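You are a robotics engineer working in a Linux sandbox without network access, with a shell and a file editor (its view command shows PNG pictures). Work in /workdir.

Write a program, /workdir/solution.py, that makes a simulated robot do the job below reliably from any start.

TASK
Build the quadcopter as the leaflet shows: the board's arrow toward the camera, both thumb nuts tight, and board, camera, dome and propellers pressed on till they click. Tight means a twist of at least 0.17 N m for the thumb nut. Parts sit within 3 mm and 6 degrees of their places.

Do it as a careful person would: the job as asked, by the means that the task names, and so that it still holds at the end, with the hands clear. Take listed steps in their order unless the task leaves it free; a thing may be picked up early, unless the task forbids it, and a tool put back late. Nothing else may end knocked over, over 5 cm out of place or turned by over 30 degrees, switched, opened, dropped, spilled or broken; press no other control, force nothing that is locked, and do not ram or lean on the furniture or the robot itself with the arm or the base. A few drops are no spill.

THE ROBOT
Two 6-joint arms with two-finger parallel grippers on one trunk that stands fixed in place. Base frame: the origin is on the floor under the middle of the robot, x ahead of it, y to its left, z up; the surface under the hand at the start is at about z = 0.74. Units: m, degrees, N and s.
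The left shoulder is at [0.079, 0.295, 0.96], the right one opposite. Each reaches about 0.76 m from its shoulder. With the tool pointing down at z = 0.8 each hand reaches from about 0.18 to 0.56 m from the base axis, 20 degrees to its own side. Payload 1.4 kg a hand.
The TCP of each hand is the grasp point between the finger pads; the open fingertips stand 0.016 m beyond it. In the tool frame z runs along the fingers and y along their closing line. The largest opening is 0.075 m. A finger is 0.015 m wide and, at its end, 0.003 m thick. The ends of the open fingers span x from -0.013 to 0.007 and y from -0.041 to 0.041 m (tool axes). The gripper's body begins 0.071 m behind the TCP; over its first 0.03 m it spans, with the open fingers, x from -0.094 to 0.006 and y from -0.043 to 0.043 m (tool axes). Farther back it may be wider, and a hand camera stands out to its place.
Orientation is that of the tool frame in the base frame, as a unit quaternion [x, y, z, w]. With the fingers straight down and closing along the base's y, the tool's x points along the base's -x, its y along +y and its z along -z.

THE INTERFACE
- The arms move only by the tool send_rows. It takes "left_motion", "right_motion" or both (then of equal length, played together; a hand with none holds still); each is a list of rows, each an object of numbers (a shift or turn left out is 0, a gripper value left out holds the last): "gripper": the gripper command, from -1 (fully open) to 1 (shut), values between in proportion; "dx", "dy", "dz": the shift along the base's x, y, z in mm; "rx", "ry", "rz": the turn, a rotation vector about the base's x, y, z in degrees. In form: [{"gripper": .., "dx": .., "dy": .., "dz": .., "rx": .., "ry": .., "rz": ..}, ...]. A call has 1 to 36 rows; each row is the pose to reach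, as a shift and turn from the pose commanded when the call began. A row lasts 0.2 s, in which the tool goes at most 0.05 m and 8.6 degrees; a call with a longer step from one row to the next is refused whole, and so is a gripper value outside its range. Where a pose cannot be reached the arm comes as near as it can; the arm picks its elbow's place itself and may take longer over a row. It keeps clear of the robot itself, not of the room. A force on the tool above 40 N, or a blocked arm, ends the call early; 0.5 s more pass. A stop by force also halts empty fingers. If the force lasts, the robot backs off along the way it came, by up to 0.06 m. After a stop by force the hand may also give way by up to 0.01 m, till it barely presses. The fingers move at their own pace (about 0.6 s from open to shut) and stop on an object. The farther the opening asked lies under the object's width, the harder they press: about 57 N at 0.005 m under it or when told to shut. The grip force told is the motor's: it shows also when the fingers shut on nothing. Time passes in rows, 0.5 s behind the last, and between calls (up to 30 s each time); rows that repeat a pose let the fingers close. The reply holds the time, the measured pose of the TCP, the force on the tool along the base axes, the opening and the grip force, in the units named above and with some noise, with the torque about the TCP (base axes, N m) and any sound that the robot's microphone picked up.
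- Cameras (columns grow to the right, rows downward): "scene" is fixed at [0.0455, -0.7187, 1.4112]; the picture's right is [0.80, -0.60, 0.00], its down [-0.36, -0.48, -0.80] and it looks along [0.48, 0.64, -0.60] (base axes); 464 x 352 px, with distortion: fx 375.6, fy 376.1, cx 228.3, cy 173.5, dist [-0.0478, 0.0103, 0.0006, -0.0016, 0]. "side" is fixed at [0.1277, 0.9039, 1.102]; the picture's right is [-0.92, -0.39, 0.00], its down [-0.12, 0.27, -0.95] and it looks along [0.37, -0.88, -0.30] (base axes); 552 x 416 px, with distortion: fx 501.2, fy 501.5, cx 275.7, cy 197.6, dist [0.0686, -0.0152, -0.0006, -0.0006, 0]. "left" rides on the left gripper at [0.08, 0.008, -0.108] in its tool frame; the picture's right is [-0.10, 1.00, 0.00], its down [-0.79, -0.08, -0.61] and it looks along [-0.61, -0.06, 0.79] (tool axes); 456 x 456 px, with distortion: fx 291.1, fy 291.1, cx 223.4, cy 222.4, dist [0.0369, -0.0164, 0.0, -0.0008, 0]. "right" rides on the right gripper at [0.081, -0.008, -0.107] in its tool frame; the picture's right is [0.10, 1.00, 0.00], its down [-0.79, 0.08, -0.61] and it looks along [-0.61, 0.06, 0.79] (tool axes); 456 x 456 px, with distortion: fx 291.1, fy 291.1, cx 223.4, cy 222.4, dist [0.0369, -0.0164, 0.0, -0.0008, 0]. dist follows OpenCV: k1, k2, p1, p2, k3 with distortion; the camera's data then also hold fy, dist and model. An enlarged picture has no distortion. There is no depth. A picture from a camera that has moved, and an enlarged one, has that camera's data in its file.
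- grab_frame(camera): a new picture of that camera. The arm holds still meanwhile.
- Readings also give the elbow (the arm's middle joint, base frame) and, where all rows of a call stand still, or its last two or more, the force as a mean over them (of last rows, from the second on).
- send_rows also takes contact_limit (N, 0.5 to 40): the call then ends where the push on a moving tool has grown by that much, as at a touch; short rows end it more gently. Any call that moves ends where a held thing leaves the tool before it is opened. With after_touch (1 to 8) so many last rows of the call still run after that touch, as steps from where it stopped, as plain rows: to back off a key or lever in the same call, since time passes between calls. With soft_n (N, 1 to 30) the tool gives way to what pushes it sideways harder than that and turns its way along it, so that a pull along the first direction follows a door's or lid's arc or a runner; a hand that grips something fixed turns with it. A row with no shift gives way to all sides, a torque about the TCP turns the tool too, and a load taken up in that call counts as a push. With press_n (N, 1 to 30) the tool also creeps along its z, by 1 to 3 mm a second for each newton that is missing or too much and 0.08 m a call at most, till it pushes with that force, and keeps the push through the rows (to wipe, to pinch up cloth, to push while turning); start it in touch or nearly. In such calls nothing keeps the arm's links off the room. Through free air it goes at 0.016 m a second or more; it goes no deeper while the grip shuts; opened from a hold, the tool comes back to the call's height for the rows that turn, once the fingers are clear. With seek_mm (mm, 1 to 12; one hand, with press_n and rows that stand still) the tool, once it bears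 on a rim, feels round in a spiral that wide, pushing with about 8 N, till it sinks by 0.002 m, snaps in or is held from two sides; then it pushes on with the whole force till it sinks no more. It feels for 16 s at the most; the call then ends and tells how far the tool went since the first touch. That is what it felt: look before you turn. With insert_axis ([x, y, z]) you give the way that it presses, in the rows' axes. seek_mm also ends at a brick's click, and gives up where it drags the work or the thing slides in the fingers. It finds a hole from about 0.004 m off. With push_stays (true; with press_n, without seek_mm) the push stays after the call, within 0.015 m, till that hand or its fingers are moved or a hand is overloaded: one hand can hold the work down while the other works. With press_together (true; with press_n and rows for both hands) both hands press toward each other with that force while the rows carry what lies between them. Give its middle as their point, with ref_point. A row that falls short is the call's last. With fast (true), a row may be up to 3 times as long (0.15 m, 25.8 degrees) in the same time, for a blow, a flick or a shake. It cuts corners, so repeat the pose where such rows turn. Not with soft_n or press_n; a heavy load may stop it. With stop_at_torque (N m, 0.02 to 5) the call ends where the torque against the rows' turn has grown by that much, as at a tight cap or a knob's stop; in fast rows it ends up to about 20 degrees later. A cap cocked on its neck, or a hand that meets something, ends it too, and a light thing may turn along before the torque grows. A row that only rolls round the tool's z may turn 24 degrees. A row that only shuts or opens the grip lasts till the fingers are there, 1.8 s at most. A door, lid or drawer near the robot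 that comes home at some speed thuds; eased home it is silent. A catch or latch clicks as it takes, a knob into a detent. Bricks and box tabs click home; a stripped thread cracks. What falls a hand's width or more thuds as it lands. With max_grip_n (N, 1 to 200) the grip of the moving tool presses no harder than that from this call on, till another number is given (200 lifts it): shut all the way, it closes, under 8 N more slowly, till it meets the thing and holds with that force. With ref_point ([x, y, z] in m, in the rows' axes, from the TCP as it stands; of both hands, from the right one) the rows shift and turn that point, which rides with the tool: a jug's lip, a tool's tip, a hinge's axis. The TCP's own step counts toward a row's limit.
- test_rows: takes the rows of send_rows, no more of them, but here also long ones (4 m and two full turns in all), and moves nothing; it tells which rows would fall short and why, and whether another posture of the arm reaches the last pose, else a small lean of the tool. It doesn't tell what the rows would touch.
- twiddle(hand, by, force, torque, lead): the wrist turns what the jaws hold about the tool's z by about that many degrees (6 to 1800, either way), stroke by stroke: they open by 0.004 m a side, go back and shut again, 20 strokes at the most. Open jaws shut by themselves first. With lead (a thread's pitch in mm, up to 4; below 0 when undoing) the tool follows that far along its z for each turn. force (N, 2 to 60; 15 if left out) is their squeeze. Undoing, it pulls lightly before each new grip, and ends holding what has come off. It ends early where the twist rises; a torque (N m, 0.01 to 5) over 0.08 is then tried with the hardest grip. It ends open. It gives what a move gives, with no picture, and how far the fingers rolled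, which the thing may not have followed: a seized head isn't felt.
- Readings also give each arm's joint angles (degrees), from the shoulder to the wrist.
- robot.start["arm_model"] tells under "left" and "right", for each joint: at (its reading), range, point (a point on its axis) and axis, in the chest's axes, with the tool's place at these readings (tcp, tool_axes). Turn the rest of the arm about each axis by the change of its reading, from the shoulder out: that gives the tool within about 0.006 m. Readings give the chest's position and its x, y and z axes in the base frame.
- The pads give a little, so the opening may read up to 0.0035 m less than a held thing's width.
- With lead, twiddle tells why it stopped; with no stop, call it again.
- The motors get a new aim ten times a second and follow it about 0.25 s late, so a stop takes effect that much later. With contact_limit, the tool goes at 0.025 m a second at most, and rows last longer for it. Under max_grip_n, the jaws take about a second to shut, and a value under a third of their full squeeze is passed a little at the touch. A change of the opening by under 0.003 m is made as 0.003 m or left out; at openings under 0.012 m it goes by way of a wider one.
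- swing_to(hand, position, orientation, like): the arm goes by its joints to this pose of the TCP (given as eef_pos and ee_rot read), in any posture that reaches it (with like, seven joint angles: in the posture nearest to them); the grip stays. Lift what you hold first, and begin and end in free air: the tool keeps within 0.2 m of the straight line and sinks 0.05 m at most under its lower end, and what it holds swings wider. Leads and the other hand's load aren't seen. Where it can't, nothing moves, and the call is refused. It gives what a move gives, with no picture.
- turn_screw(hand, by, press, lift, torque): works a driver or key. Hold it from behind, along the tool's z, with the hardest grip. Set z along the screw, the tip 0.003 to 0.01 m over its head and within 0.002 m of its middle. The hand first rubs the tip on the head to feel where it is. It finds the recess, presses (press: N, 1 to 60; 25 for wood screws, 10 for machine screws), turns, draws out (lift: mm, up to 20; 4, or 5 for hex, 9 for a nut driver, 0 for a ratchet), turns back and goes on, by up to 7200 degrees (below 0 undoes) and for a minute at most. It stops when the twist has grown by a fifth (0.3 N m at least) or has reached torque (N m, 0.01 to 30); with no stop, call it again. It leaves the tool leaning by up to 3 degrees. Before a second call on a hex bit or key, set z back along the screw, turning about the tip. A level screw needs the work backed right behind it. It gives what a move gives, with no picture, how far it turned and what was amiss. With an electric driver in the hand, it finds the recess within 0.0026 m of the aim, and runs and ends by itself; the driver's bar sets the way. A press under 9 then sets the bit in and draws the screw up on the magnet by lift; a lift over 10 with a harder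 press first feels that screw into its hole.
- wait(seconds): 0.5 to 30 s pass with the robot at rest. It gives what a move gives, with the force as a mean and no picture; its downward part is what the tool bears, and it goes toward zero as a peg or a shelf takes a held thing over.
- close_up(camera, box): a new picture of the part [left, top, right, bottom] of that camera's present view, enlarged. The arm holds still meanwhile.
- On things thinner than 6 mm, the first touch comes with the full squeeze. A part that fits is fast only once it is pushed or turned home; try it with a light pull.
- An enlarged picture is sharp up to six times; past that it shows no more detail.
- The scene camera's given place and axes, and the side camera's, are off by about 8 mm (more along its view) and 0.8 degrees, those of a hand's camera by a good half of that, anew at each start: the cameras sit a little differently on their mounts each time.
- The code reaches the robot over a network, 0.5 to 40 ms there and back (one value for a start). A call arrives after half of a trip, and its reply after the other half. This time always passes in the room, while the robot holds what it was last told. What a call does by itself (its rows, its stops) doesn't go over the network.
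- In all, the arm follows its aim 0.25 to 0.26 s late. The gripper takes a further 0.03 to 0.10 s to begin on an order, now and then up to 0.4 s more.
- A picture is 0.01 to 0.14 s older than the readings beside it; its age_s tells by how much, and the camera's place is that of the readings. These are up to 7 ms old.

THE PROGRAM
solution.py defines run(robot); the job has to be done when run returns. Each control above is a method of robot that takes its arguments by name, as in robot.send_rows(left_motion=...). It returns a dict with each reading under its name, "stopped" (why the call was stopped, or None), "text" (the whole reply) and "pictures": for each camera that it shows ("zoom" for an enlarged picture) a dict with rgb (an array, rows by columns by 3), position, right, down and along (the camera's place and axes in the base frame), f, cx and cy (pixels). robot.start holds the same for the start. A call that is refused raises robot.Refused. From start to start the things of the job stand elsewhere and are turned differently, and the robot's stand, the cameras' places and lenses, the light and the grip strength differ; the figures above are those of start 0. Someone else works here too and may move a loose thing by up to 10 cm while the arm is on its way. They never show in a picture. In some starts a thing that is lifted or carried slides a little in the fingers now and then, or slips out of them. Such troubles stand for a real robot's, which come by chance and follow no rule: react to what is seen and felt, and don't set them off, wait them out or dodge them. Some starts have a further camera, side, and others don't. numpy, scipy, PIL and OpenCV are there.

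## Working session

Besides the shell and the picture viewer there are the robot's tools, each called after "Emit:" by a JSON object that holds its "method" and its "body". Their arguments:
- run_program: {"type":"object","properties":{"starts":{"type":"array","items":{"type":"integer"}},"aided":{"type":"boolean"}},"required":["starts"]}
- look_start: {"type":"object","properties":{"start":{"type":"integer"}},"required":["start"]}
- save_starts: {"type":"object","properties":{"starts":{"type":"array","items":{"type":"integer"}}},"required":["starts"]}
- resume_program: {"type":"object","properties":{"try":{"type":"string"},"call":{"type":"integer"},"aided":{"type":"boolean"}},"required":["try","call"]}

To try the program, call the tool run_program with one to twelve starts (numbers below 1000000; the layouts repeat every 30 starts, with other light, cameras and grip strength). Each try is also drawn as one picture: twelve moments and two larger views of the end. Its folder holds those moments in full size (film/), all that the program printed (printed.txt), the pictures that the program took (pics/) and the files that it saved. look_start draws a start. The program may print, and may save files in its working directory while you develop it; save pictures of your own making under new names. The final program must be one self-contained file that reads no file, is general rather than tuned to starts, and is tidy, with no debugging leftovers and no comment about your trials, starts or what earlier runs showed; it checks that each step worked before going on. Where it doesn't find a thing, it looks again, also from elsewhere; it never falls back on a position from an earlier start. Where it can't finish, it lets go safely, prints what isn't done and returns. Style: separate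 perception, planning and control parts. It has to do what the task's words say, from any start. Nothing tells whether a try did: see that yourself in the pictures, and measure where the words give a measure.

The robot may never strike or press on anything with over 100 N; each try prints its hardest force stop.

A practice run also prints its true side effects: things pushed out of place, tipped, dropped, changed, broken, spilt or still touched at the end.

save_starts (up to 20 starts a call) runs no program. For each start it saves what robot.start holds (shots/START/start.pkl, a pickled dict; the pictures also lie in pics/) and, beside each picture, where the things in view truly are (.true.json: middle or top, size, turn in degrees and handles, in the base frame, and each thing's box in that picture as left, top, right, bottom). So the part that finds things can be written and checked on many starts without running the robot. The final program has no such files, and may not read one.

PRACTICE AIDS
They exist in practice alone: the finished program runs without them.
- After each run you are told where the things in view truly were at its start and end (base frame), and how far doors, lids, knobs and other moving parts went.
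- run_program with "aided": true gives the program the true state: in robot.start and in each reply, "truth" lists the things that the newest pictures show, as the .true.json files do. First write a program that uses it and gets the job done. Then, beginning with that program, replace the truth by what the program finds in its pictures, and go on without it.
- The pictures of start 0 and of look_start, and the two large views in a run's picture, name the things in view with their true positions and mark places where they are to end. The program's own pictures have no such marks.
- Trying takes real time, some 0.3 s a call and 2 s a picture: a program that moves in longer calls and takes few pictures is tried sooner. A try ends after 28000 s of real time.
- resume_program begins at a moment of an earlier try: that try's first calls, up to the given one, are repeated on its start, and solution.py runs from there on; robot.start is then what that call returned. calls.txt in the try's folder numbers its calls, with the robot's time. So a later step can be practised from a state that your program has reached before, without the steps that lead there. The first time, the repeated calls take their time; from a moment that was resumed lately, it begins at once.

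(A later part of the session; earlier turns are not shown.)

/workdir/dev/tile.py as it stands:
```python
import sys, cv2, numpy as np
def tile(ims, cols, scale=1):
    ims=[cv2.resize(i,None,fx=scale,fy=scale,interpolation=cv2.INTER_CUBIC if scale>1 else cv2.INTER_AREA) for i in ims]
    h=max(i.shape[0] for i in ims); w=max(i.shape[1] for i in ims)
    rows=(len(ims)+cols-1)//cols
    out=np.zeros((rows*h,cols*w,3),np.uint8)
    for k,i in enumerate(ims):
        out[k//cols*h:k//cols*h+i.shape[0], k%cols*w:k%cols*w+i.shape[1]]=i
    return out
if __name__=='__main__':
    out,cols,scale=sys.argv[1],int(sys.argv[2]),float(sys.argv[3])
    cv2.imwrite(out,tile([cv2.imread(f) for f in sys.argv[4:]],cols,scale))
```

```bash
cd /workdir && cat src/i_hand.py src/c_parts.py src/e_kin.py
```

```text
# ======================================================================================
# Control: moving one hand
# ======================================================================================

def camera_pose(picture):
    u, _, vt = np.linalg.svd(np.array([picture['right'], picture['down'], picture['along']], float).T)
    return pose(u @ vt, picture['position'])


class Hand:
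    """Moves one tool through true poses, allowing for the arm's errors and for its joints' friction."""

    def __init__(self, robot, name):
        self.robot, self.name, self.side = robot, name, 1 if name == 'left' else -1
        self.linkage = Linkage(robot.start['arm_model'][name], np.array(robot.start['chest position']))
        self.gauge = Gauge(self.linkage)
        self.friction, self.bias = np.array([0.15, 0.34, 0.15, 0.15, 0.2, 0.22]), np.zeros(6)
        self.held, self.taken, self.width = None, None, None
        self.clicked = self.pressing = self.refused = False
        self._note(robot.start)
        self.command, self.in_step = self.read, False
        self.told_mount = inv(self.read) @ camera_pose(robot.start['pictures'][name])
        self.mount, self.white, self.view, self.zoom = self.told_mount, None, None, None

    def _note(self, reply):
        self.reply, self.opening = reply, reply[self.name + '_width']
        self.clicked |= any(sound in str(reply.get('heard')) for sound in ('snap', 'click'))
        self.read = pose(Rotation.from_quat(reply[self.name + '_ee_rot']).as_matrix(), reply[self.name + '_eef_pos'])
        return reply

    @property
    def angles(self):
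        return self.linkage.solve(self.read)

    @property
    def T(self):
        return self.gauge.truly(self.angles)[0]

    @property
    def gripping(self):
        return self.reply[self.name + '_grasp_force'] > 5

    @property
    def holding(self):
        """Whether the fingers still stand as they did on the part that they took."""
        return self.gripping and self.opening > max(self.width - 0.007, 0.004)

    def picture(self, box=None):
        """A picture of this hand's camera, enlarged if a box is given; it also tells the pose as read."""
        if box is None:
            picture = self.robot.grab_frame(camera=self.name)['pictures'][self.name]
        else:
            picture = self.robot.close_up(camera=self.name, box=box)['pictures']['zoom']
        self.read = camera_pose(picture) @ inv(self.told_mount)
        return picture

    def _rows(self, commands, step):
        """Splits a path of commanded poses into steps that are short enough."""
        before = self.command
        for T in commands:
            shift, swing = T[:3, 3] - before[:3, 3], turn_of(T[:3, :3] @ before[:3, :3].T)
            n = max(1, math.ceil(length(shift) / step), math.ceil(length(swing) / (8.3 * DEG)))
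            yield from (pose(turn(swing * k / n) @ before[:3, :3], before[:3, 3] + shift * k / n)
                        for k in range(1, n + 1))
            before = T

    def _send(self, commands, opening=None, **options):
        rows = []
        for T in commands:
            values = np.r_[(T[:3, 3] - self.command[:3, 3]) / MM, turn_of(T[:3, :3] @ self.command[:3, :3].T) / DEG]
            rows.append(dict(zip(('dx', 'dy', 'dz', 'rx', 'ry', 'rz'), values.round(3).tolist())))
            if opening is not None:
                rows[-1]['gripper'] = float(np.clip(1 - 2 * opening / WIDE, -1, 1))
        reply = self._note(self.robot.send_rows(**{self.name + '_motion': rows}, **options))
        self.command = commands[-1]
        log('rows', self.name, len(rows), options, reply)
        if reply['stopped'] or 'press_n' in options:
            self.command, self.in_step = self.read, False
        return reply

    def get_in_step(self):
        """Makes the commanded pose a known one again; for free air only."""
        if not self.in_step:
            T = self.read
            self._note(self.robot.swing_to(hand=self.name, position=T[:3, 3].tolist(),
                                           orientation=Rotation.from_matrix(T[:3, :3]).as_quat().tolist(),
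                                           like=self.reply[self.name + '_joint angles']))
            self.command, self.in_step = T, True

    def follow(self, poses, step=0.045, opening=None, free=True, **options):
        """Goes through true poses, by at most step a row; false if the move was stopped."""
        before, lead, commands = self.angles, np.zeros(6), []
        for T in poses:
            q = self.gauge.joints(T)
            lead = np.clip(lead + (q - before) / 0.15, -1, 1)
            commands.append(self.linkage.frames(q + self.bias + lead * self.friction)[0])
            before = q
        rows = list(self._rows(commands, step))
        while rows:
            turned = [length(turn_of(T[:3, :3] @ self.command[:3, :3].T)) > 160 * DEG for T in rows[:36]]
            n = turned.index(True) if any(turned) else len(turned)
            if self._send(rows[:n], opening, **options)['stopped']:
                return False
            rows = rows[n:]
        if free and self.in_step:
            miss = np.clip(before - self.angles, -0.4, 0.4)
            self.bias = np.clip(self.bias + 0.15 * miss, -1.5, 1.5)
            self.friction = np.clip(self.friction + 0.1 * miss * lead, 0.03, 1.0)
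        return True

    def line(self, goal, step=0.03, **options):
        """Goes to a pose along a straight line."""
        start = self.T
        shift, swing = goal[:3, 3] - start[:3, 3], turn_of(goal[:3, :3] @ start[:3, :3].T)
        n = max(1, math.ceil(length(shift) / step))
        return self.follow([pose(turn(swing * k / n) @ start[:3, :3], start[:3, 3] + shift * k / n)
                            for k in range(1, n + 1)], **options)

    def sweep(self, goal):
        """Poses on the way to a goal, as the joints would go there."""
        start, end = self.angles, self.gauge.joints(goal)
        poses = [self.gauge.truly(start + (end - start) * s)[0] for s in np.linspace(0, 1, 5)]
        n = 4 * max(max(length(b[:3, 3] - a[:3, 3]) / 0.043, length(turn_of(b[:3, :3] @ a[:3, :3].T)) / (7.6 * DEG))
                    for a, b in zip(poses, poses[1:]))
        return [self.gauge.truly(start + (end - start) * s)[0] for s in np.linspace(0, 1, math.ceil(n) + 2)[1:]]

    def set_opening(self, opening):
        return self._send([self.command], opening)

    def press(self, force):
        """Pushes straight down with a force, which stays until the hand is moved."""
        self._send([self.command] * 12, press_n=force, insert_axis=[0, 0, -1], push_stays=True)
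        self.pressing = force > 1

    def ease(self):
        if self.pressing:
            self.press(1)

    @property
    def torque(self):
        """The torque that resists a clockwise turn about the vertical."""
        return self.reply[self.name + '_torque'][2]
# ======================================================================================
# Perception: the kit and the gripper (mm; each part stands on z = 0)
# ======================================================================================

DECK, BEAM, PLATE, MOTOR, MAST = 10.0, 23.5, 27.5, 43.0, 60.0
STUD, REACH, MAST_AT, SOCKET_AT = 52.0, 118.0, 58.0, -57.4
ARM_COLOURS = {45: 'white', 135: 'white', 225: 'red', 315: 'red'}
PROP_COLOURS = {45: 'blue', 135: 'orange', 225: 'blue', 315: 'orange'}


def bevelled(a, b, z0, z1, cut, colour, edges):
    rings = ((cut, z0), (0, z0 + cut), (0, z1 - cut), (cut, z1))
    return Solid([[(x, y, z) for x, y in cut_rectangle(a - d, b - d, 0.02 if d else cut)] for d, z in rings],
                 colour, edges)


def pin(x, y, radius, z0, z1, colour):
    return lathe(x, y, [(radius, z0), (radius, z1 - 1.5), (radius - 1, z1)], colour, 12, 'outline')


def tab(x0, x1, y0, y1):
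    rings = ((0, DECK), (0, DECK + 3.2), (0.7, DECK + 3.9))
    return Solid([[(x, y, z) for x, y in rectangle(x0 + d, x1 - d, y0 + d, y1 - d)] for d, z in rings],
                 'black', 'outline')


def hub_solids(colour):
    solids = [prism(cut_rectangle(68, 68, 39.8), 5, DECK, colour), prism(circle(0, 0, 55, 8), 0, 5, 'black', 'none'),
              tab(-7.5, 7.5, -47.1, -45), patch([(-7.1, -27), (0, -40.2), (7.1, -27)], DECK, 'yellow'),
              lathe(0, MAST_AT, [(5.9, DECK), (5.9, MAST - 0.8), (5.1, MAST)], 'black', 16, 'outline'),
              pin(0, MAST_AT, 3, MAST, 67, 'steel')]
    for yaw, mark in ARM_COLOURS.items():
        seat = [patch(rectangle(33, 66, -8, 8), DECK, mark), pin(39, 0, 2.45, DECK, 21, 'steel'),
                pin(59, 0, 2.45, DECK, 21, 'steel')]
        solids += [solid.turned(yaw) for solid in seat] + [tab(19, 21.2, -7.5, 7.5).turned(yaw - 45)]
    for side in (-1, 1):
        solids += [lathe(side * STUD, 0, [(5.35, DECK), (5.35, BEAM)], 'brass', 6, 'all'),
                   pin(side * STUD, 0, 2.9, BEAM, 41.8, 'steel'),
                   patch(rectangle(side * 15 - 2.5, side * 15 + 2.5, -15, 15), DECK, 'yellow'),
                   tab(side * 13.25 - 1, side * 13.25 + 1, -65.8, -47.2)]
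    return solids


def arm_solids(colour):
    return [lathe(0, 0, [(20.35, 0), (20.35, BEAM)], colour, 24), box(-86, -15, -8, 8, DECK, BEAM, colour),
            box(-45.7, -15, -7.7, 7.7, 0, DECK, colour), pin(-28, 0, 1.95, BEAM, 31.8, colour),
            box(-51, -36, -2.8, 2.8, BEAM, 24.4, 'black', 'outline'), patch(rectangle(-51, -36, -0.8, 0.8), 24.4, 'yellow'),
            lathe(0, 0, [(13.9, BEAM), (13.9, 36.8)], 'black', 24),
            lathe(0, 0, [(13.95, 36.8), (13.95, 40.3), (12.1, MOTOR)], 'steel', 24), pin(0, 0, 2.5, MOTOR, 51, 'steel'),
            *[patch(circle(x, 0, 3, 16), BEAM, 'hole') for x in (-79, -59)],
            *[patch(circle(x, y, 2.26, 6), MOTOR, 'orange') for x, y in circle(0, 0, 8.8, 6)]]


def guard_solids(colour):
    solids = (bow(0, 14.95, 19.6, 0, 360, 0, 11.9, colour, 20) + bow(-28, 2.6, 6.6, 0, 360, 0, 4.8, colour, 12)
              + bow(0, 56.1, 59.1, -70, 70, 21, 28, colour, 14) + [box(-23, -19, -3, 3, 0, 4.8, colour, 'outline')])
    for yaw in (-62, 0, 62):
        solids += [box(18.6, 58.9, -1.9, 1.9, 0, 3.4, colour).turned(yaw),
                   box(56.4, 58.9, -1.9, 1.9, 3.4, 21, colour).turned(yaw)]
    return solids


def plate_solids(colour):
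    half = [box(42, 62, -11.9, 11.9, 0, 3.9, colour), patch(circle(STUD, 0, 3.7, 16), 3.9, 'steel'),
            box(19.4, 22.1, -40.8, 40.8, 4, 16.3, colour), box(-19.4, 19.4, 38.4, 40.8, 4, 16.3, colour)]
    return [prism(cut_rectangle(42, 44, 14), 0, 4, colour)] + half + [solid.turned(180) for solid in half]


def battery_solids(colour):
    return [bevelled(18.35, 37, 0, 30, 2.2, colour, 'outline'), patch(rectangle(-15.6, 15.6, -7.1, 7.1), 30, 'white')]


def board_solids(colour):
    rail = Solid([[(x, y, z) for x, y in rectangle(12.4, 17.9 - d, d - 17.9, 17.9 - d)]
                  for d, z in ((2, 0), (0, 3), (0, 8))], 'black')
    return [box(-18, 18, -18, 18, 8, 10.6, colour), box(-4.6, 4.6, -4.6, 4.6, 10.6, 12, 'black'),
            prism([(-7, -7), (0, -17), (7, -7)], 10.6, 12.3, 'yellow'),
            rail, rail.turned(180)]


def camera_solids(colour):
    lens = lathe(0, 0, [(7.05, 9), (7.05, 19.4), (6.4, 20)], 'black', 16).moved(pose(rx(90), (0, 0, 13 * MM)))
    return [bevelled(11, 9, 0, 24, 2, colour, 'all'), lens]


def nut_solids(colour):
    return [lathe(0, 0, [(7.45, 0), (7.45, 9)], colour), lathe(0, 0, [(12.3, 9), (12.3, 21)], colour, 24),
            patch(circle(0, 0, 4.5, 16), 21, 'black')]


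def dome_solids(colour):
    return [lathe(0, 0, [(17.05, 0), (17.05, 12), (12.05, 16)], colour, 24)]


def prop_solids(colour):
    rings = [[(8.8 * math.sin(u) * math.cos(v), 1.1 * math.sin(u) * math.sin(v), 25.8 - 23.8 * math.cos(u))
              for v in np.arange(8) * math.pi / 4] for u in np.linspace(0.12, math.pi - 0.12, 9)]
    pitch = -18.8 if colour == 'blue' else 18.8
    blade = Solid(rings, colour, 'outline').moved(pose(rx(pitch) @ ry(90) @ rz(90), (0, 0, 4.9 * MM)))
    return [lathe(0, 0, [(7.5, 0), (7.5, 14), (4.5, 16)], colour), blade, blade.turned(180)]


def gripper_solids(opening):
    """The fingers at an opening (m) and the body behind them, in the tool frame."""
    half, solids = opening / MM / 2, []
    # Height, front edge, back edge, inner face and outer face of a finger.
    levels = [(-54, 8.9, -86, 3.8, 22.5), (-44.5, 6.9, -60.9, 3.25, 21.3), (-26.7, 7.1, -42.8, 1.95, 13.45),
              (-8.9, 6.5, -24.5, 0.25, 7), (15, 6.8, -5.4, -0.05, 2.85), (16, 5.1, -3.3, 0.65, 1.6)]
    for side in (1, -1):
        rings = [[(x, y, z) for x, y in rectangle(back, front, *sorted((side * (half + inner), side * (half + outer))))]
                 for z, front, back, inner, outer in levels]
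        solids += [Solid(rings[k:k + 2], 'gripper', 'outline') for k in range(len(rings) - 1)]
        solids.append(box(-94, 7, *sorted((side * (half + 3), side * (half + 23))), -62, -54, 'gripper', 'none'))
    return solids + [box(-40, 7, half - 35, half + 22, -64, -56, 'gripper', 'none'),
                     box(-94, 7, -43, 43, -101, -63, 'gripper', 'none')]


@functools.lru_cache(maxsize=8)
def gripper_model(opening):
    return Model(gripper_solids(opening))
# ======================================================================================
# Perception: where the arms truly are
# ======================================================================================

HANDS = ('left', 'right')
TABLE = 0.74
DOWN = np.diag([-1.0, 1.0, -1.0])


def aimed(position, heading, tilt=0.0):
    """A tool pose with the camera behind the fingers as seen along heading, and the fingers tilted that way."""
    return pose(rz(heading) @ ry(-tilt) @ DOWN, position)


def raised(T, height):
    return pose(None, (0, 0, height)) @ T


class Linkage:
    """One arm as yaw, shoulder, elbow, wrist pitch, wrist lean and roll, all in degrees."""

    def __init__(self, model, chest):
        points, tcp = np.array(model['point']) + chest, np.array(model['tcp']) + chest
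        axes, at = np.array(model['tool_axes']), model['at']
        self.foot = np.r_[points[0, :2], points[1, 2]]
        self.inset = length(points[1, :2] - points[0, :2])
        self.upper, self.fore = length(points[3] - points[1]), length(points[4] - points[3])
        self.crook = at[1] + at[3] - math.degrees(math.acos((points[4, 2] - points[3, 2]) / self.fore))
        self.neck = length(np.cross(points[5] - points[4], model['axis'][5]))
        wrist = points[5] + np.dot(points[4] - points[5], model['axis'][5]) * np.array(model['axis'][5])
        self.wrist = axes @ (wrist - tcp) * (1, 0, 1)

    def frames(self, q):
        """The pose of the TCP, and a point and the axis of each joint."""
        R = rz(q[0])
        p = self.foot + R[:, 0] * self.inset
        joints = [(self.foot, R[:, 2])]
        for angle, link in ((q[1], self.upper), (q[1] + q[2] - self.crook, self.fore), (q[1] + q[2] + q[3], self.neck)):
            joints.append((p, R[:, 1]))
            p = p + (R @ ry(angle))[:, 2] * link
        R = R @ ry(q[1] + q[2] + q[3])
        joints.append((p, R[:, 0]))
        R = R @ rx(q[4])
        joints.append((p, R[:, 2]))
        R = R @ rz(q[5])
        return pose(R, p - R @ self.wrist), np.array(joints)

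    def solve(self, T):
        """Joint angles for a pose of the TCP, or for an array of poses; out of reach the elbow is straight."""
        R = T[..., :3, :3]
        wrist = T[..., :3, 3] + R @ self.wrist - self.foot
        yaw = np.arctan2(wrist[..., 1], wrist[..., 0])
        c, s = np.cos(yaw)[..., None], np.sin(yaw)[..., None]
        ahead, across = c * R[..., 0, :] + s * R[..., 1, :], c * R[..., 1, :] - s * R[..., 0, :]
        pitch = np.arctan2(ahead[..., 2], R[..., 2, 2]) % (2 * math.pi)
        out = np.hypot(wrist[..., 0], wrist[..., 1]) - self.inset - self.neck * np.sin(pitch)
        up = wrist[..., 2] - self.neck * np.cos(pitch)
        cosine = np.clip((out ** 2 + up ** 2 - self.upper ** 2 - self.fore ** 2) / (2 * self.upper * self.fore), -1, 1)
        bend = np.arccos(cosine)
        shoulder = np.arctan2(out, up) - np.arctan2(self.fore * np.sin(bend), self.upper + self.fore * cosine)
        elbow = bend + self.crook * DEG
        lean, roll = -np.arcsin(np.clip(across[..., 2], -1, 1)), np.arctan2(across[..., 0], across[..., 1])
        return np.degrees(np.stack([yaw, shoulder, elbow, pitch - shoulder - elbow, lean, roll], axis=-1))

    def loads(self, q):
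        """Gravity's torque on each joint (N m)."""
        T, joints = self.frames(q)
        masses = [(joints[2, 0], 1.0, 1), (joints[3, 0], 0.8, 2), (joints[4, 0], 0.4, 3),
                  (apply(T, (-0.03, 0, -0.1)), 0.9, 5)]
        torques = np.zeros(6)
        for centre, mass, last in masses:
            levers, axes = centre - joints[:last + 1, 0], joints[:last + 1, 1]
            torques[:last + 1] += 9.81 * mass * (levers[:, 0] * axes[:, 1] - levers[:, 1] * axes[:, 0])
        return torques


class Gauge:
    """Maps between an arm's readings and its true pose, given an estimate of its errors.

    The errors are: its foot's pose, the zeros of five joints, the sag of four, the tool's pose, and the passing play.
    """

    FOOT, ZEROS, SAG, TOOL, PLAY = slice(0, 6), slice(6, 11), slice(11, 15), slice(15, 21), slice(21, 27)
    USUAL = np.r_[np.zeros(11), np.array([0.03, 0.05, 0.37, 1.05]) * DEG, np.zeros(12)]
    DOUBT = np.r_[np.array([12, 12, 7]) * MM, np.array([1, 1, 1, 1, 1, 3, 3, 3, 0.05, 0.07, 0.15, 0.3]) * DEG,
                  np.full(3, 1.5 * MM), np.full(3, 0.5 * DEG), np.full(3, 0.5 * MM), np.full(3, 0.1 * DEG)]

    def __init__(self, linkage):
        self.linkage, self.error = linkage, self.USUAL.copy()

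    def _ends(self):
        foot = pose(None, self.linkage.foot)
        return foot @ twist(self.error[self.FOOT]) @ inv(foot), twist(self.error[self.TOOL] + self.error[self.PLAY])

    def _sag(self, loads):
        return np.r_[0, self.error[self.SAG] * loads[1:5], 0] / DEG

    def _zeros(self):
        return np.r_[0, self.error[self.ZEROS]] / DEG

    def truly(self, q):
        """The true pose at the read joint angles, and its twist (tool frame) for each error."""
        loads, (foot, tool) = self.linkage.loads(q), self._ends()
        T, joints = self.linkage.frames(q + self._zeros() + self._sag(loads))
        turns = np.c_[np.cross(joints[:, 1], T[:3, 3] - joints[:, 0]) @ T[:3, :3], joints[:, 1] @ T[:3, :3]].T
        slopes = np.hstack([adjoint(inv(T) @ pose(None, self.linkage.foot)), turns[:, 1:], turns[:, 1:5] * loads[1:5],
                            np.eye(6), np.eye(6)])
        return foot @ T @ tool, slopes

    def _solve(self, T):
        foot, tool = self._ends()
        return self.linkage.solve(inv(foot) @ T @ inv(tool))

    def joints(self, T):
        """The joint angles to be read when the tool truly is at T."""
        q = self._solve(T) - self._zeros()
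        return q - self._sag(self.linkage.loads(q))

    def margin(self, T):
        """Degrees left to the nearest joint limit at each pose, with a nearly straight elbow counted as one."""
        true = self._solve(T)
        q = true - self._zeros()
        return np.min([np.minimum(true[..., 2], q[..., 2]) - self.linkage.crook - 10, 168 - q[..., 2], q[..., 1] + 35,
                       86 - np.abs(q[..., 3]), 75 - np.abs(q[..., 4]), 115 - np.abs(q[..., 5])], axis=0)
```

```bash
cd /workdir && cat src/a_geom.py src/d_fit.py | head -300; ls runs/031_start33 | head -30; cat dev/hooks.py dev/xl.py dev/lib.py dev/full.sh dev/res.sh dev/lg.sh
```

```text
"""Builds the kit quadcopter as its leaflet shows.

Perception: every part has a solid model whose edges are fitted to the hand cameras' pictures.
Planning:   chooses where to build, which hand and grip to use, and where to set things aside.
Control:    closes the loop on the readings and on the fitted poses, and checks every step.
"""
import copy
import functools
import itertools
import math

import cv2
import numpy as np
from scipy.spatial.transform import Rotation

# ======================================================================================
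# Geometry
# ======================================================================================

MM = 1e-3
DEG = math.pi / 180


def pose(rotation=None, position=(0, 0, 0)):
    T = np.eye(4)
    if rotation is not None:
        T[:3, :3] = rotation
    T[:3, 3] = position
    return T


def inv(T):
    return pose(T[:3, :3].T, -T[:3, :3].T @ T[:3, 3])


def apply(T, points):
    return np.asarray(points, float) @ T[:3, :3].T + T[:3, 3]


def turn(vector):
    return cv2.Rodrigues(np.asarray(vector, float))[0]


def turn_of(R):
    return Rotation.from_matrix(R).as_rotvec()


def rx(degrees):
    return turn([degrees * DEG, 0, 0])


def ry(degrees):
    return turn([0, degrees * DEG, 0])


def rz(degrees):
    return turn([0, 0, degrees * DEG])


def place(x=0.0, y=0.0, z=0.0, yaw=0.0):
    return pose(rz(yaw), (x, y, z))


def yaw_of(T):
    return math.degrees(math.atan2(T[1, 0] - T[0, 1], T[0, 0] + T[1, 1]))


def tilt_of(T):
    return math.degrees(math.acos(np.clip(T[2, 2], -1, 1)))


def wrap(degrees, period=360.0):
    return (degrees + period / 2) % period - period / 2


def twist(step):
    """The pose that a shift and a rotation vector make."""
    return pose(turn(step[3:]), step[:3])


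def twist_of(T):
    return np.r_[T[:3, 3], turn_of(T[:3, :3])]


def skew(v):
    return np.array([[0, -v[2], v[1]], [v[2], 0, -v[0]], [-v[1], v[0], 0]])


def adjoint(T):
    """Carries a small twist from the frame T into the frame that T is given in."""
    R = T[:3, :3]
    return np.block([[R, skew(T[:3, 3]) @ R], [np.zeros((3, 3)), R]])


def spread(shift_mm, turn_deg):
    """Covariance of a twist from its standard deviations (one for all axes, or three)."""
    return np.diag(np.r_[np.ones(3) * shift_mm * MM, np.ones(3) * turn_deg * DEG] ** 2)


def unit(v):
    v = np.asarray(v, float)
    return v / (np.linalg.norm(v, axis=-1, keepdims=True) + 1e-12)


def length(v):
    return float(np.linalg.norm(v))


# ======================================================================================
# Perception: fitting models to pictures
# ======================================================================================


class View:
    """A picture without distortion, as brightness and colour relative to the table top."""

    MARGIN = 25

    def __init__(self, picture, white):
        rgb = picture['rgb']
        self.f, self.centre = float(picture['f']), np.array([picture['cx'], picture['cy']], float)
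        self.size = np.array(rgb.shape[1::-1])
        if np.any(picture.get('dist', 0)):
            lens = np.array([[self.f, 0, self.centre[0]], [0, picture['fy'], self.centre[1]], [0, 0, 1]])
            ideal = np.array([[self.f, 0, self.centre[0]], [0, self.f, self.centre[1]], [0, 0, 1]])
            maps = cv2.initUndistortRectifyMap(lens, np.asarray(picture['dist'], float), None, ideal,
                                               tuple(self.size), cv2.CV_32FC1)
            rgb = cv2.remap(rgb, *maps, cv2.INTER_CUBIC, borderMode=cv2.BORDER_REPLICATE)
        self.rgb = rgb.astype(np.float32) / np.asarray(white, np.float32)
        self.features = self.rgb @ TO_FEATURE.T
        self._smooth, self._fields = {}, {}

    def pixels(self, points):
        return points[..., :2] / np.maximum(points[..., 2:], 0.005) * self.f + self.centre

    def rays(self, pixels):
        return (np.asarray(pixels, float) - self.centre) / self.f

    def holds(self, pixels, margin=0.0):
        return np.all((pixels >= margin) & (pixels <= self.size - 1 - margin), axis=-1)

    def smooth(self, sigma):
        if sigma not in self._smooth:
            self._smooth[sigma] = cv2.GaussianBlur(self.features, (0, 0), sigma)
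        return self._smooth[sigma]

    def field(self, shrink):
        """Softly normalised gradients of the shrunk picture (along x, along y, by doubled angle), with a margin."""
        if shrink not in self._fields:
            image = self.smooth(0.3 + 0.7 * shrink)[::shrink, ::shrink]
            gx, gy = (cv2.Sobel(image, cv2.CV_32F, a, 1 - a) / 8 / (image[..., :1] + 0.25) for a in (1, 0))
            xx, yy, xy = (gx * gx).sum(axis=2), (gy * gy).sum(axis=2), (gx * gy).sum(axis=2)
            scale = np.sqrt(xx + yy + 0.02 ** 2)[..., None]
            field = np.dstack([gx / scale, gy / scale, np.dstack([xx - yy, 2 * xy]) / scale ** 2])
            self._fields[shrink] = np.pad(field, ((self.MARGIN,) * 2, (self.MARGIN,) * 2, (0, 0)))
        return self._fields[shrink]


class Outline:
    """Points on the edges of a model that a view should show, with the change of colour expected across each."""

    def __init__(self, view, model, T, others=(), spacing=5.0, margin=2.0):
        seen = apply(T, model.corners)
        facing = model.normals @ inv(T)[:3, 3] > model.offsets
        a, b = facing[model.edges[:, 2]], facing[model.edges[:, 3]]
        edge = np.nonzero(((a != b) | (a & b & model.crease)) & (seen[model.edges[:, :2], 2].min(axis=1) > 0.02))[0]
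        ends = view.pixels(seen[model.edges[edge, :2]])
        spans = np.linalg.norm(ends[:, 1] - ends[:, 0], axis=1)
        total = np.r_[0, np.cumsum(spans)]
        at = np.arange(spacing / 2, total[-1], spacing)
        k = np.searchsorted(total, at) - 1
        share = ((at - total[k]) / spans[k])[:, None]
        along = (ends[k, 1] - ends[k, 0]) / spans[k, None]
        normals, edge = np.c_[-along[:, 1], along[:, 0]], edge[k]
        points = model.corners[model.edges[edge, 0]] * (1 - share) + model.corners[model.edges[edge, 1]] * share
        seen = apply(T, points)
        pixels = view.pixels(seen)
        keep = np.nonzero(view.holds(pixels, margin))[0]
        n, own = len(keep), seen[keep, 2]
        sides = np.vstack([pixels[keep] - 1.2 * normals[keep], pixels[keep] + 1.2 * normals[keep]])
        depth, body, feature, normal = cast_all([(model, T), *others], view.rays(sides))
        slack = 0.6 * MM + 4 * own / view.f
        near = np.minimum(depth[:n], depth[n:])
        change = feature[n:] - feature[:n]
        contrast = np.linalg.norm(change, axis=1)
        shaped = (np.sum(normal[:n] * normal[n:], axis=1) < 0.88) | (np.abs(depth[:n] - depth[n:]) > 2 * slack)
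        shown = ((np.abs(near - own) < slack) & (np.where(depth[:n] < depth[n:], body[:n], body[n:]) == 0)
                 & ((contrast > 0.05) | shaped))
        keep, contrast, change = keep[shown], contrast[shown], change[shown]
        self.points, self.normals, self.edge, self.share = points[keep], normals[keep], edge[keep], share[keep]
        self.signed = contrast > 0.4
        self.change = unit(change) * self.signed[:, None]
        self.weights = np.where(self.signed, 1.0, 0.4)

    def __len__(self):
        return len(self.points)

    def slopes(self, view, T):
        """How far each point moves across its edge (pixels) for a twist of the model in its own frame."""
        seen = apply(T, self.points)
        across = np.c_[self.normals, -np.sum(self.normals * seen[:, :2], axis=1) / seen[:, 2]] * view.f / seen[:, 2:]
        across = across @ T[:3, :3]
        return np.c_[across, np.cross(self.points, across)]

    def search(self, view, T, reach, most=3):
        """Offsets (pixels) and strengths of the likeliest edges that lie across each point."""
        sigma = 0.8 if reach < 9 else 1.2
        steps = np.arange(-math.ceil(reach) - 2, math.ceil(reach) + 3, dtype=np.float32)
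        pixels = view.pixels(apply(T, self.points))
        lines = pixels[:, None] + steps[None, :, None] * self.normals[:, None]
        along = np.c_[self.normals[:, 1], -self.normals[:, 0]][:, None]
        profile = sum(cv2.remap(view.smooth(sigma), (lines + k * along).astype(np.float32), None, cv2.INTER_LINEAR,
                                borderMode=cv2.BORDER_REPLICATE) for k in (-1.5, 0, 1.5)) / 3
        slope = (profile[:, 2:] - profile[:, :-2]) / 2
        rise = np.where(self.signed[:, None], np.einsum('nkc,nc->nk', slope, self.change), np.linalg.norm(slope, axis=2))
        left, middle, right = rise[:, :-2], rise[:, 1:-1], rise[:, 2:]
        strength = np.where((middle > left) & (middle >= right), np.maximum(middle, 0), 0) / (profile[:, 2:-2, 0] + 0.25)
        offsets = steps[2:-2] + 0.5 * (left - right) / np.minimum(left - 2 * middle + right, -1e-9)
        best = np.argsort(-strength, axis=1)[:, :most]
        strength = np.take_along_axis(strength, best, axis=1)
        half = np.where(self.signed, 0.045, 0.018)[:, None]
        return (np.where(strength > 0, np.take_along_axis(offsets, best, axis=1), 0.0),
                strength ** 2 / (strength ** 2 + half ** 2))

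    def correlate(self, view, T, shrink, reach):
        """How well the outline matches the view at each shift of up to reach pixels, in steps of shrink."""
        r, field = min(math.ceil(reach / shrink), view.MARGIN - 1), view.field(shrink)
        spots = np.rint(view.pixels(apply(T, self.points)) / shrink).astype(int) + view.MARGIN - r
        nx, ny = self.normals[:, :1], self.normals[:, 1:]
        plain = (self.weights * ~self.signed)[:, None]
        wanted = np.c_[self.change * nx, self.change * ny, (nx * nx - ny * ny) * plain, 2 * nx * ny * plain]
        scores = sum(field[row:row + 2 * r + 1, column:column + 2 * r + 1] @ values
                     for (column, row), values in zip(spots, wanted.astype(np.float32)))
        return scores / self.weights.sum()


class Fit:
    """A model's pose in the camera, the share of its edges that were found there, and their number.

    What the picture alone says is kept as the curvature (information) and the slope (pull) of its log-likelihood.
    """

    def __init__(self, T, score=0.0, count=0.0, information=np.zeros((6, 6)), pull=np.zeros(6)):
        self.T, self.score, self.count, self.information, self.pull = T, score, count, information, pull


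def refine(views, model, T, covariance, others=(), reaches=(12, 6, 3), prior=None):
    """Moves the model until its edges lie on those of the views, which share one camera pose."""
    prior, stiffness = T if prior is None else prior, np.linalg.inv(covariance)
    fit = Fit(T)
    for reach in reaches:
        found = []
        for view in views:
            outline = Outline(view, model, T, others, spacing=6.0 if reach > 4 else 4.0)
            if len(outline):
                found.append((outline.slopes(view, T), *outline.search(view, T, reach), outline.weights))
        if not found:
            return Fit(T)
        slopes, offsets, strengths, weights = (np.concatenate(column) for column in zip(*found))
        away, step = twist_of(inv(prior) @ T), np.zeros(6)
        trust = min(0.5, 60 / weights.sum())
        for sigma in np.geomspace(0.6 * reach, max(0.7, 0.12 * reach), 9):
            misses = offsets - (slopes @ step)[:, None]
            likely = strengths * np.exp(-0.5 * (misses / sigma) ** 2)
            belief = likely / (likely.sum(axis=1, keepdims=True) + 0.15) * weights[:, None] * trust / min(sigma, 2) ** 2
            normal = (slopes * belief.sum(axis=1, keepdims=True)).T @ slopes + stiffness
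            step = np.linalg.solve(normal, slopes.T @ (belief * offsets).sum(axis=1) - stiffness @ away)
        T = T @ twist(step)
        misses = offsets - (slopes @ step)[:, None]
        matched = (strengths * np.exp(-0.5 * (misses / 1.5) ** 2)).max(axis=1)
        fit = Fit(T, float(weights @ matched / weights.sum()), float(weights.sum()), normal - stiffness,
                  stiffness @ (away + step))
    return fit


def shift_into_place(view, model, T, others, reach):
    """Tries the model at all shifts of up to reach pixels; gives the best pose and how well it matches."""
    shrink = int(np.clip(round(reach / 20), 1, 4))
    outline = Outline(view, model, T, others, spacing=2.0 + 1.5 * shrink)
    if len(outline) < 8:
        return T, 0.0
    scores = outline.correlate(view, T, shrink, reach)
    row, column = np.unravel_index(np.argmax(scores), scores.shape)
    middle = apply(T, outline.points).mean(axis=0)
    goal = view.pixels(middle) + (np.array([column, row]) - len(scores) // 2) * shrink
    return pose(turn(np.cross(unit(middle), unit(np.r_[view.rays(goal), 1])))) @ T, float(scores[row, column])
calls.txt
film
film.png
log.txt
o0007_confirm.jpg
o0008_confirm.jpg
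o0009_confirm.jpg
o0010_confirm.jpg
o0011_confirm.jpg
o0012_confirm.jpg
o0013_confirm.jpg
o0014_confirm.jpg
o0015_confirm.jpg
o0016_confirm.jpg
o0017_confirm.jpg
o0018_confirm.jpg
o0018_look.jpg
o0021_confirm.jpg
o0022_confirm.jpg
o0023_confirm.jpg
o0024_confirm.jpg
o0025_confirm.jpg
o0026_confirm.jpg
o0027_confirm.jpg
o0028_confirm.jpg
o0028_look.jpg
o0030_look.jpg
o0033_confirm.jpg
o0034_confirm.jpg
o0034_look.jpg
import pickle, os, sys, time, traceback
U=np.array([MM]*3+[DEG]*3)
np.set_printoptions(linewidth=250,suppress=True,precision=2)
class DEV: calls=0; t=0.0; f=None; n=0; show=True
def fmt(x):
    if isinstance(x,(float,np.floating)): return f'{x:.2f}'
    if isinstance(x,tuple): return '('+' '.join(fmt(y) for y in x)+')'
    if isinstance(x,dict) and 'text' in x:
        extra=[l for l in x['text'].split('\n') if not any(l.startswith(k+':') for k in x if k not in('stopped',))]
        return f"stopped={x.get('stopped')} "+' | '.join(extra)[:700]+' '+' '.join(f"{k}={v}" for k,v in x.items() if k not in('text','pictures','stopped','t') and not k.startswith(('left_','right_','chest')))
    return str(x)
def log(*a):
    if DEV.f is None: DEV.f=open('log.txt','a',buffering=1)
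    if a[0]=='rows': r=a[4]; h=a[1]; a=a+('F',r[h+'_force'],'M',r[h+'_torque'],'w',r[h+'_width'])
    DEV.f.write(f'{DEV.calls} {DEV.t:.0f}s '+' '.join(fmt(x) for x in a)+'\n')
def show(scene,hand,view,tag,extra=()):
    if not DEV.show: return
    im=np.clip(view.rgb*np.array([190,185,170]),0,255).astype(np.uint8)[:,:,::-1].copy()
    items=scene._around(hand,view)+list(extra)
    for k,(m,T) in enumerate(items):
        o=Outline(view,m,T,[x for j,x in enumerate(items) if j!=k],spacing=4)
        for q,s in zip(view.pixels(apply(T,o.points)).round().astype(int),o.signed): im[q[1],q[0]]=(0,255,0) if s else (255,0,255)
    cv2.putText(im,f'{DEV.calls} {tag}',(4,448),0,.5,(0,255,255))
    cv2.imwrite(f'o{DEV.calls:04d}_{tag}.jpg',im,[1,92,cv2.IMWRITE_JPEG_SAMPLING_FACTOR,cv2.IMWRITE_JPEG_SAMPLING_FACTOR_444])
class Spy:
    def __init__(s,r): s._r=r; s.start=r.start; s.Refused=r.Refused
    def __getattr__(s,k):
        f=getattr(s._r,k)
        def g(**kw):
            DEV.calls+=1; r=f(**kw); DEV.t=r.get('t',DEV.t); return r
        return g
class Pk(pickle.Pickler):
    def persistent_id(s,o):
        if isinstance(o,Spy): return 'robot'
        if isinstance(o,type) and globals().get(o.__name__) is o and o.__module__==Spy.__module__: return 'C'+o.__name__
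def snap(b,name):
    for h in b.hands:
        h.zoom=None
        if h.view is not None: h.view._smooth,h.view._fields={},{}
    with open(f'snap_{name}.pkl','wb') as f: Pk(f,2).dump((b,DEV.calls))
    log('SNAP',name)
def unsnap(path,robot):
    class Up(pickle.Unpickler):
        def persistent_load(s,p): return robot if p=='robot' else globals()[p[1:]]
    b,DEV.calls=Up(open(path,'rb')).load(); return b
def checkpoint(b):
    if b.planner: snap(b,str(DEV.calls))
def fresh(b):
    b.planner.grips={p.kind:Grips(p) for p in {p.kind:p for p in b.scene.parts}.values()}
    for p in b.scene.parts: p.model=Model(SOLIDS[p.kind](p.colour))
    if not hasattr(b,'steps'): b.steps=leaflet(b.scene.hub)
    for st in b.steps:
        for s in st: s.entry,s.rest=np.array(FITS[s.kind])*MM
    for h in b.hands:
        for k,v in dict(clicked=False,pressing=False,refused=False,width=None,zoom=None).items():
            if not hasattr(h,k): setattr(h,k,v)
    for p in b.scene.parts:
        if not hasattr(p,'sought'): p.sought=False
    if not hasattr(b,'running'): b.running={h:[0.08] for h in b.hands}
    return b
def side(robot,p,w=.16,cam='side'):
    pic=robot.start['pictures'].get(cam) or robot.grab_frame(camera=cam)['pictures'][cam]
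    robot.start['pictures'][cam]=pic
    q=apply(inv(camera_pose(pic)),p); u=q[:2]/q[2]*pic['f']+(pic['cx'],pic['cy']); r=w/2*pic['f']/q[2]
    z=robot.close_up(camera=cam,box=[int(u[0]-r),int(u[1]-r*.7),int(u[0]+r),int(u[1]+r*.7)])['pictures']['zoom']
    cv2.imwrite(f's{DEV.calls:04d}.jpg',z['rgb'][:,:,::-1])
import sys,os,json,pickle,time,glob
sys.path.insert(0,'/workdir/dev')
for f in sorted(glob.glob('/workdir/src/*.py')): exec(compile(open(f).read(),f,'exec'))
from tile import tile
np.set_printoptions(linewidth=220,suppress=True,precision=2)
U=np.array([MM]*3+[DEG]*3)
def overlay(view,items,scale=2,flip=True):
    im=np.clip(view.rgb*np.array([190,185,170]),0,255).astype(np.uint8)[:,:,::-1]
    im=cv2.resize(im,None,fx=scale,fy=scale,interpolation=cv2.INTER_CUBIC)
    for k,(m,T) in enumerate(items):
        o=Outline(view,m,T,[x for j,x in enumerate(items) if j!=k],spacing=5/scale)
        for q,s in zip(view.pixels(apply(T,o.points)),o.signed):
            x,y=((q+.5)*scale-.5).round().astype(int); im[y:y+1+(scale>1.4),x:x+1+(scale>1.4)]=(0,255,0) if s else (255,0,255)
    return im[::-1,::-1].copy() if flip else im
exec(open('/workdir/dev/hooks.py').read())
DEV.f=sys.stdout; DEV.show=False
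def topview(b,extra=()):
    sc=b.scene; s=900; im=np.full((int(.76*s),int(1.4*s),3),60,np.uint8)
    px=lambda p:np.c_[(.7-p[...,1])*s,(.86-p[...,0])*s].round().astype(np.int32)
    if b.planner is not None:
        for q in px(GRID[b.planner.unknown.heights<TABLE]): cv2.rectangle(im,tuple(q-2),tuple(q+2),(170,170,170),-1)
    items=[(p.model,p.T) for p in sc.parts if p.state!='unseen']+list(extra); hs=[]
    for m,T in items:
        for h,f in zip(m.hulls(apply(T,m.corners)),m.features): hs.append((h[:,2].max(),px(h),np.clip(np.linalg.solve(TO_FEATURE,f)[::-1]*235,0,255)))
    for z,q,c in sorted(hs,key=lambda x:x[0]): cv2.fillConvexPoly(im,cv2.convexHull(q),tuple(map(float,c)))
    return im
exec(open('/workdir/dev/xl.py').read())
def load(run,call=None):
    d=glob.glob(f'/workdir/runs/{run}')[0]
    cs=sorted(int(f.split('_')[-1][:-4]) for f in glob.glob(d+'/snap_*.pkl'))
    c=cs[0] if call is None else max(x for x in cs if x<=call)
    return fresh(unsnap(f'{d}/snap_{c}.pkl',None))
#!/bin/bash
cat > /tmp/xf.py <<PY
def run(robot):
    global MOST_SETBACKS
    MOST_SETBACKS=${1:-8}
    Builder(Spy(robot)).build()
PY
/workdir/dev/mk.sh dev/hooks.py dev/xl.py /tmp/xf.py
#!/bin/bash
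# res.sh TRY CALL [max setbacks] -> solution.py that resumes from a snapshot
cat > /tmp/xr.py <<PY
def run(robot):
    global MOST_SETBACKS
    MOST_SETBACKS=${3:-3}
    fresh(unsnap('/workdir/runs/$1/snap_$2.pkl',Spy(robot))).build()
PY
/workdir/dev/mk.sh dev/hooks.py dev/xl.py /tmp/xr.py
#!/bin/bash
# lg.sh RUN [extra egrep -v pattern]
grep -vE " follow | try |${2:-zzzz}" /workdir/runs/$1*/log.txt | sed -E 's/(left|right) joints allow[^]]*\]//; s/stopped=None//; s/  +/ /g' | cut -c1-${W:-190}
```

```bash
cd /workdir && ls runs/031_start33/film; python3 -c "
from PIL import Image
import glob
for f in sorted(glob.glob('runs/031_start33/film/*')): print(f,Image.open(f).size)
print(Image.open('runs/031_start33/film.png').size)"; ls runs/031_start33 | grep -v '^o0\|^o1\|snap_'
```

```text
00_0s.png
01_53s.png
02_99s.png
03_165s.png
04_255s.png
05_350s.png
06_538s.png
07_703s.png
08_870s.png
09_1080s.png
10_1267s.png
11_1524s.png
runs/031_start33/film/00_0s.png (640, 400)
runs/031_start33/film/01_53s.png (640, 400)
runs/031_start33/film/02_99s.png (640, 400)
runs/031_start33/film/03_165s.png (640, 400)
runs/031_start33/film/04_255s.png (640, 400)
runs/031_start33/film/05_350s.png (640, 400)
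runs/031_start33/film/06_538s.png (640, 400)
runs/031_start33/film/07_703s.png (640, 400)
runs/031_start33/film/08_870s.png (640, 400)
runs/031_start33/film/09_1080s.png (640, 400)
runs/031_start33/film/10_1267s.png (640, 400)
runs/031_start33/film/11_1524s.png (640, 400)
(1280, 1000)
calls.txt
film
film.png
log.txt
pics
printed.txt
solution.py
```

View /workdir/runs/031_start33/film.png

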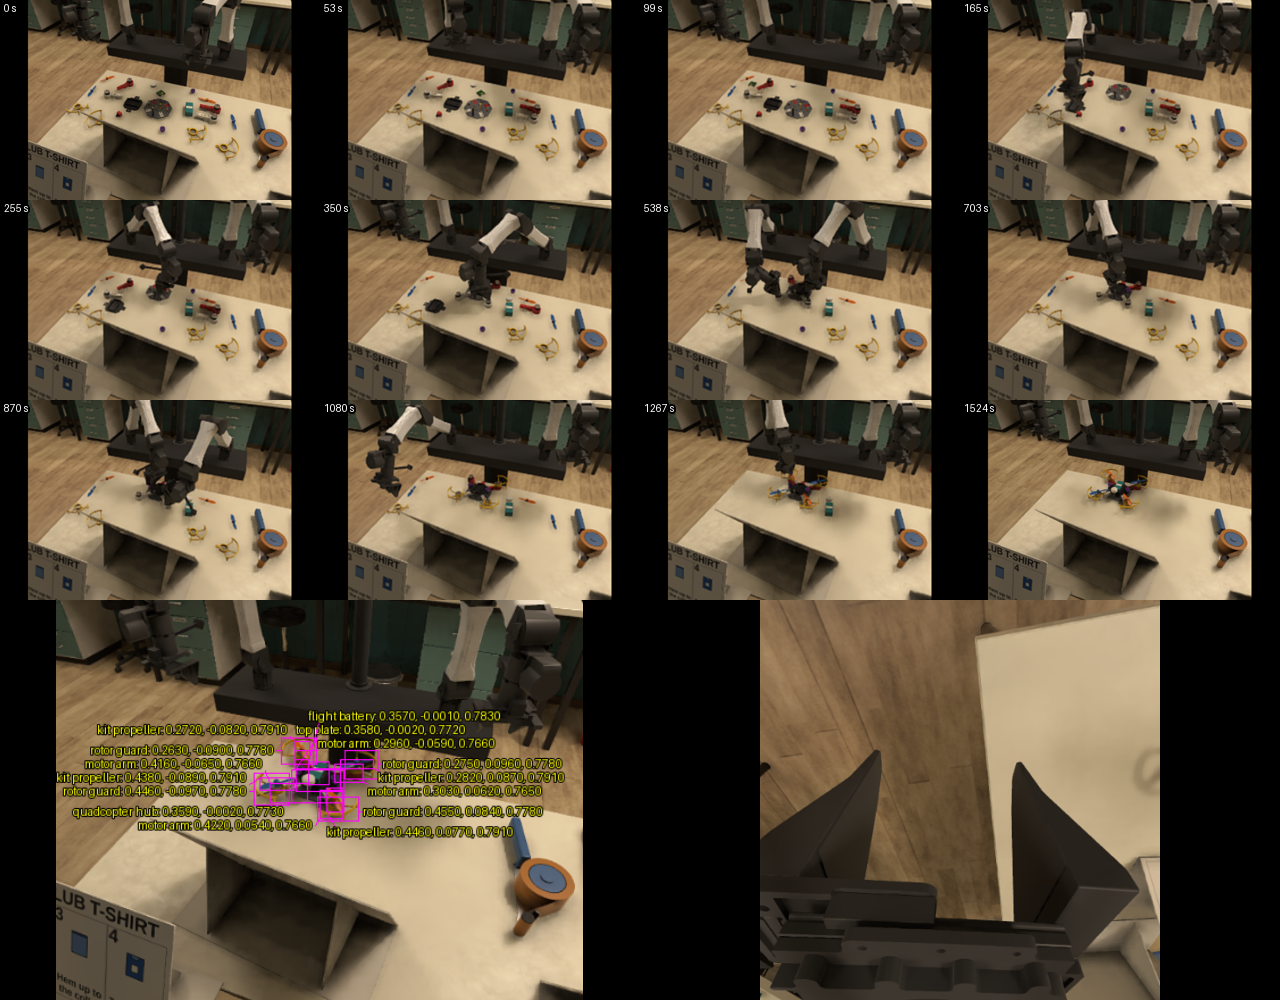

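```bash
cd /workdir && fs=""; for s in 33 35 40 41 42; do fs="$fs $(ls runs/031_start$s/o*_seat.jpg | tail -1)"; done; fs="$fs $(ls runs/031_start42/o*_look.jpg | tail -1)"; echo $fs; python3 dev/tile.py v/a.png 3 1 $fs; for s in 33 35 40 41 42; do grep -E "misfit|PRESS" runs/031_start$s/log.txt | tail -22 | cut -c1-150 | grep -E "dome|battery|PRESS" | tail -4; done
```

```text
runs/031_start33/o1294_seat.jpg runs/031_start35/o1236_seat.jpg runs/031_start40/o1127_seat.jpg runs/031_start41/o1114_seat.jpg runs/031_start42/o1154_seat.jpg runs/031_start42/o1153_look.jpg
1266 1483s misfit teal battery 0.95 247.00 [-0.16  0.51  0.96 -0.08  0.22  0.12]
1288 1508s PRESS 15 False [2.43, -2.16, 11.86] [-0.32 -0.66  0.56 -0.61 -0.67 -0.38]
1289 1511s PRESS 23 True [-0.55, 0.13, 19.73] [-0.38 -0.35 -1.59 -0.7  -0.87 -0.33]
1294 1516s misfit white dome 0.83 82.80 [ 0.1  -0.46  0.65 -0.3   0.06  0.06]
1209 1529s misfit teal battery 0.91 246.00 [-0.5   0.85  1.45  0.06  0.38 -0.  ]
1230 1554s PRESS 15 False [2.87, -0.89, 12.19] [-0.88 -0.81 -0.15 -0.31  0.83 -0.2 ]
1231 1557s PRESS 23 True [0.94, 2.04, 19.77] [-0.87 -0.19 -2.07 -0.8   1.9  -0.32]
1236 1562s misfit white dome 0.70 92.00 [-1.09 -0.16  0.64 -0.05  0.36  1.26]
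1120 1350s PRESS 15 False [1.88, -0.4, 11.04] [-2.05 -0.78 -0.47 -0.67  0.87  0.13]
1121 1353s PRESS 23 False [-0.84, 2.67, 19.63] [-2.29 -1.22 -2.97 -0.68  1.61 -0.01]
1122 1356s PRESS 30 True [-3.71, 6.23, 26.74] [-2.88 -0.91 -5.34 -0.5   2.79 -0.2 ]
1127 1361s misfit white dome 0.64 97.00 [-1.96  0.45  0.9  -0.15 -0.03  1.09]
1064 1274s misfit teal battery 0.95 242.00 [ 0.33 -0.18  0.71 -0.2   0.05 -0.29]
1108 1320s PRESS 15 False [3.97, 3.25, 11.87] [-0.6  -1.26  0.08 -0.11  0.06 -0.34]
1109 1323s PRESS 23 True [1.03, 0.6, 19.54] [-0.87 -1.64 -2.01 -0.03 -0.41 -0.23]
1114 1328s misfit white dome 0.73 86.40 [-1.49 -1.69  0.87  0.55 -0.   -1.86]
1104 1401s misfit teal battery 0.94 249.00 [0.22 0.04 0.44 0.15 0.21 0.27]
1148 1447s PRESS 15 False [2.31, -0.75, 11.75] [-3.1  -1.28 -0.5  -0.26  0.93  0.21]
1149 1450s PRESS 23 True [1.3, 1.41, 19.96] [-2.95 -0.95 -2.69 -0.35  1.73  0.21]
1154 1454s misfit white dome 0.74 95.00 [-1.12  0.3   0.05  0.09 -0.34 -0.24]
```

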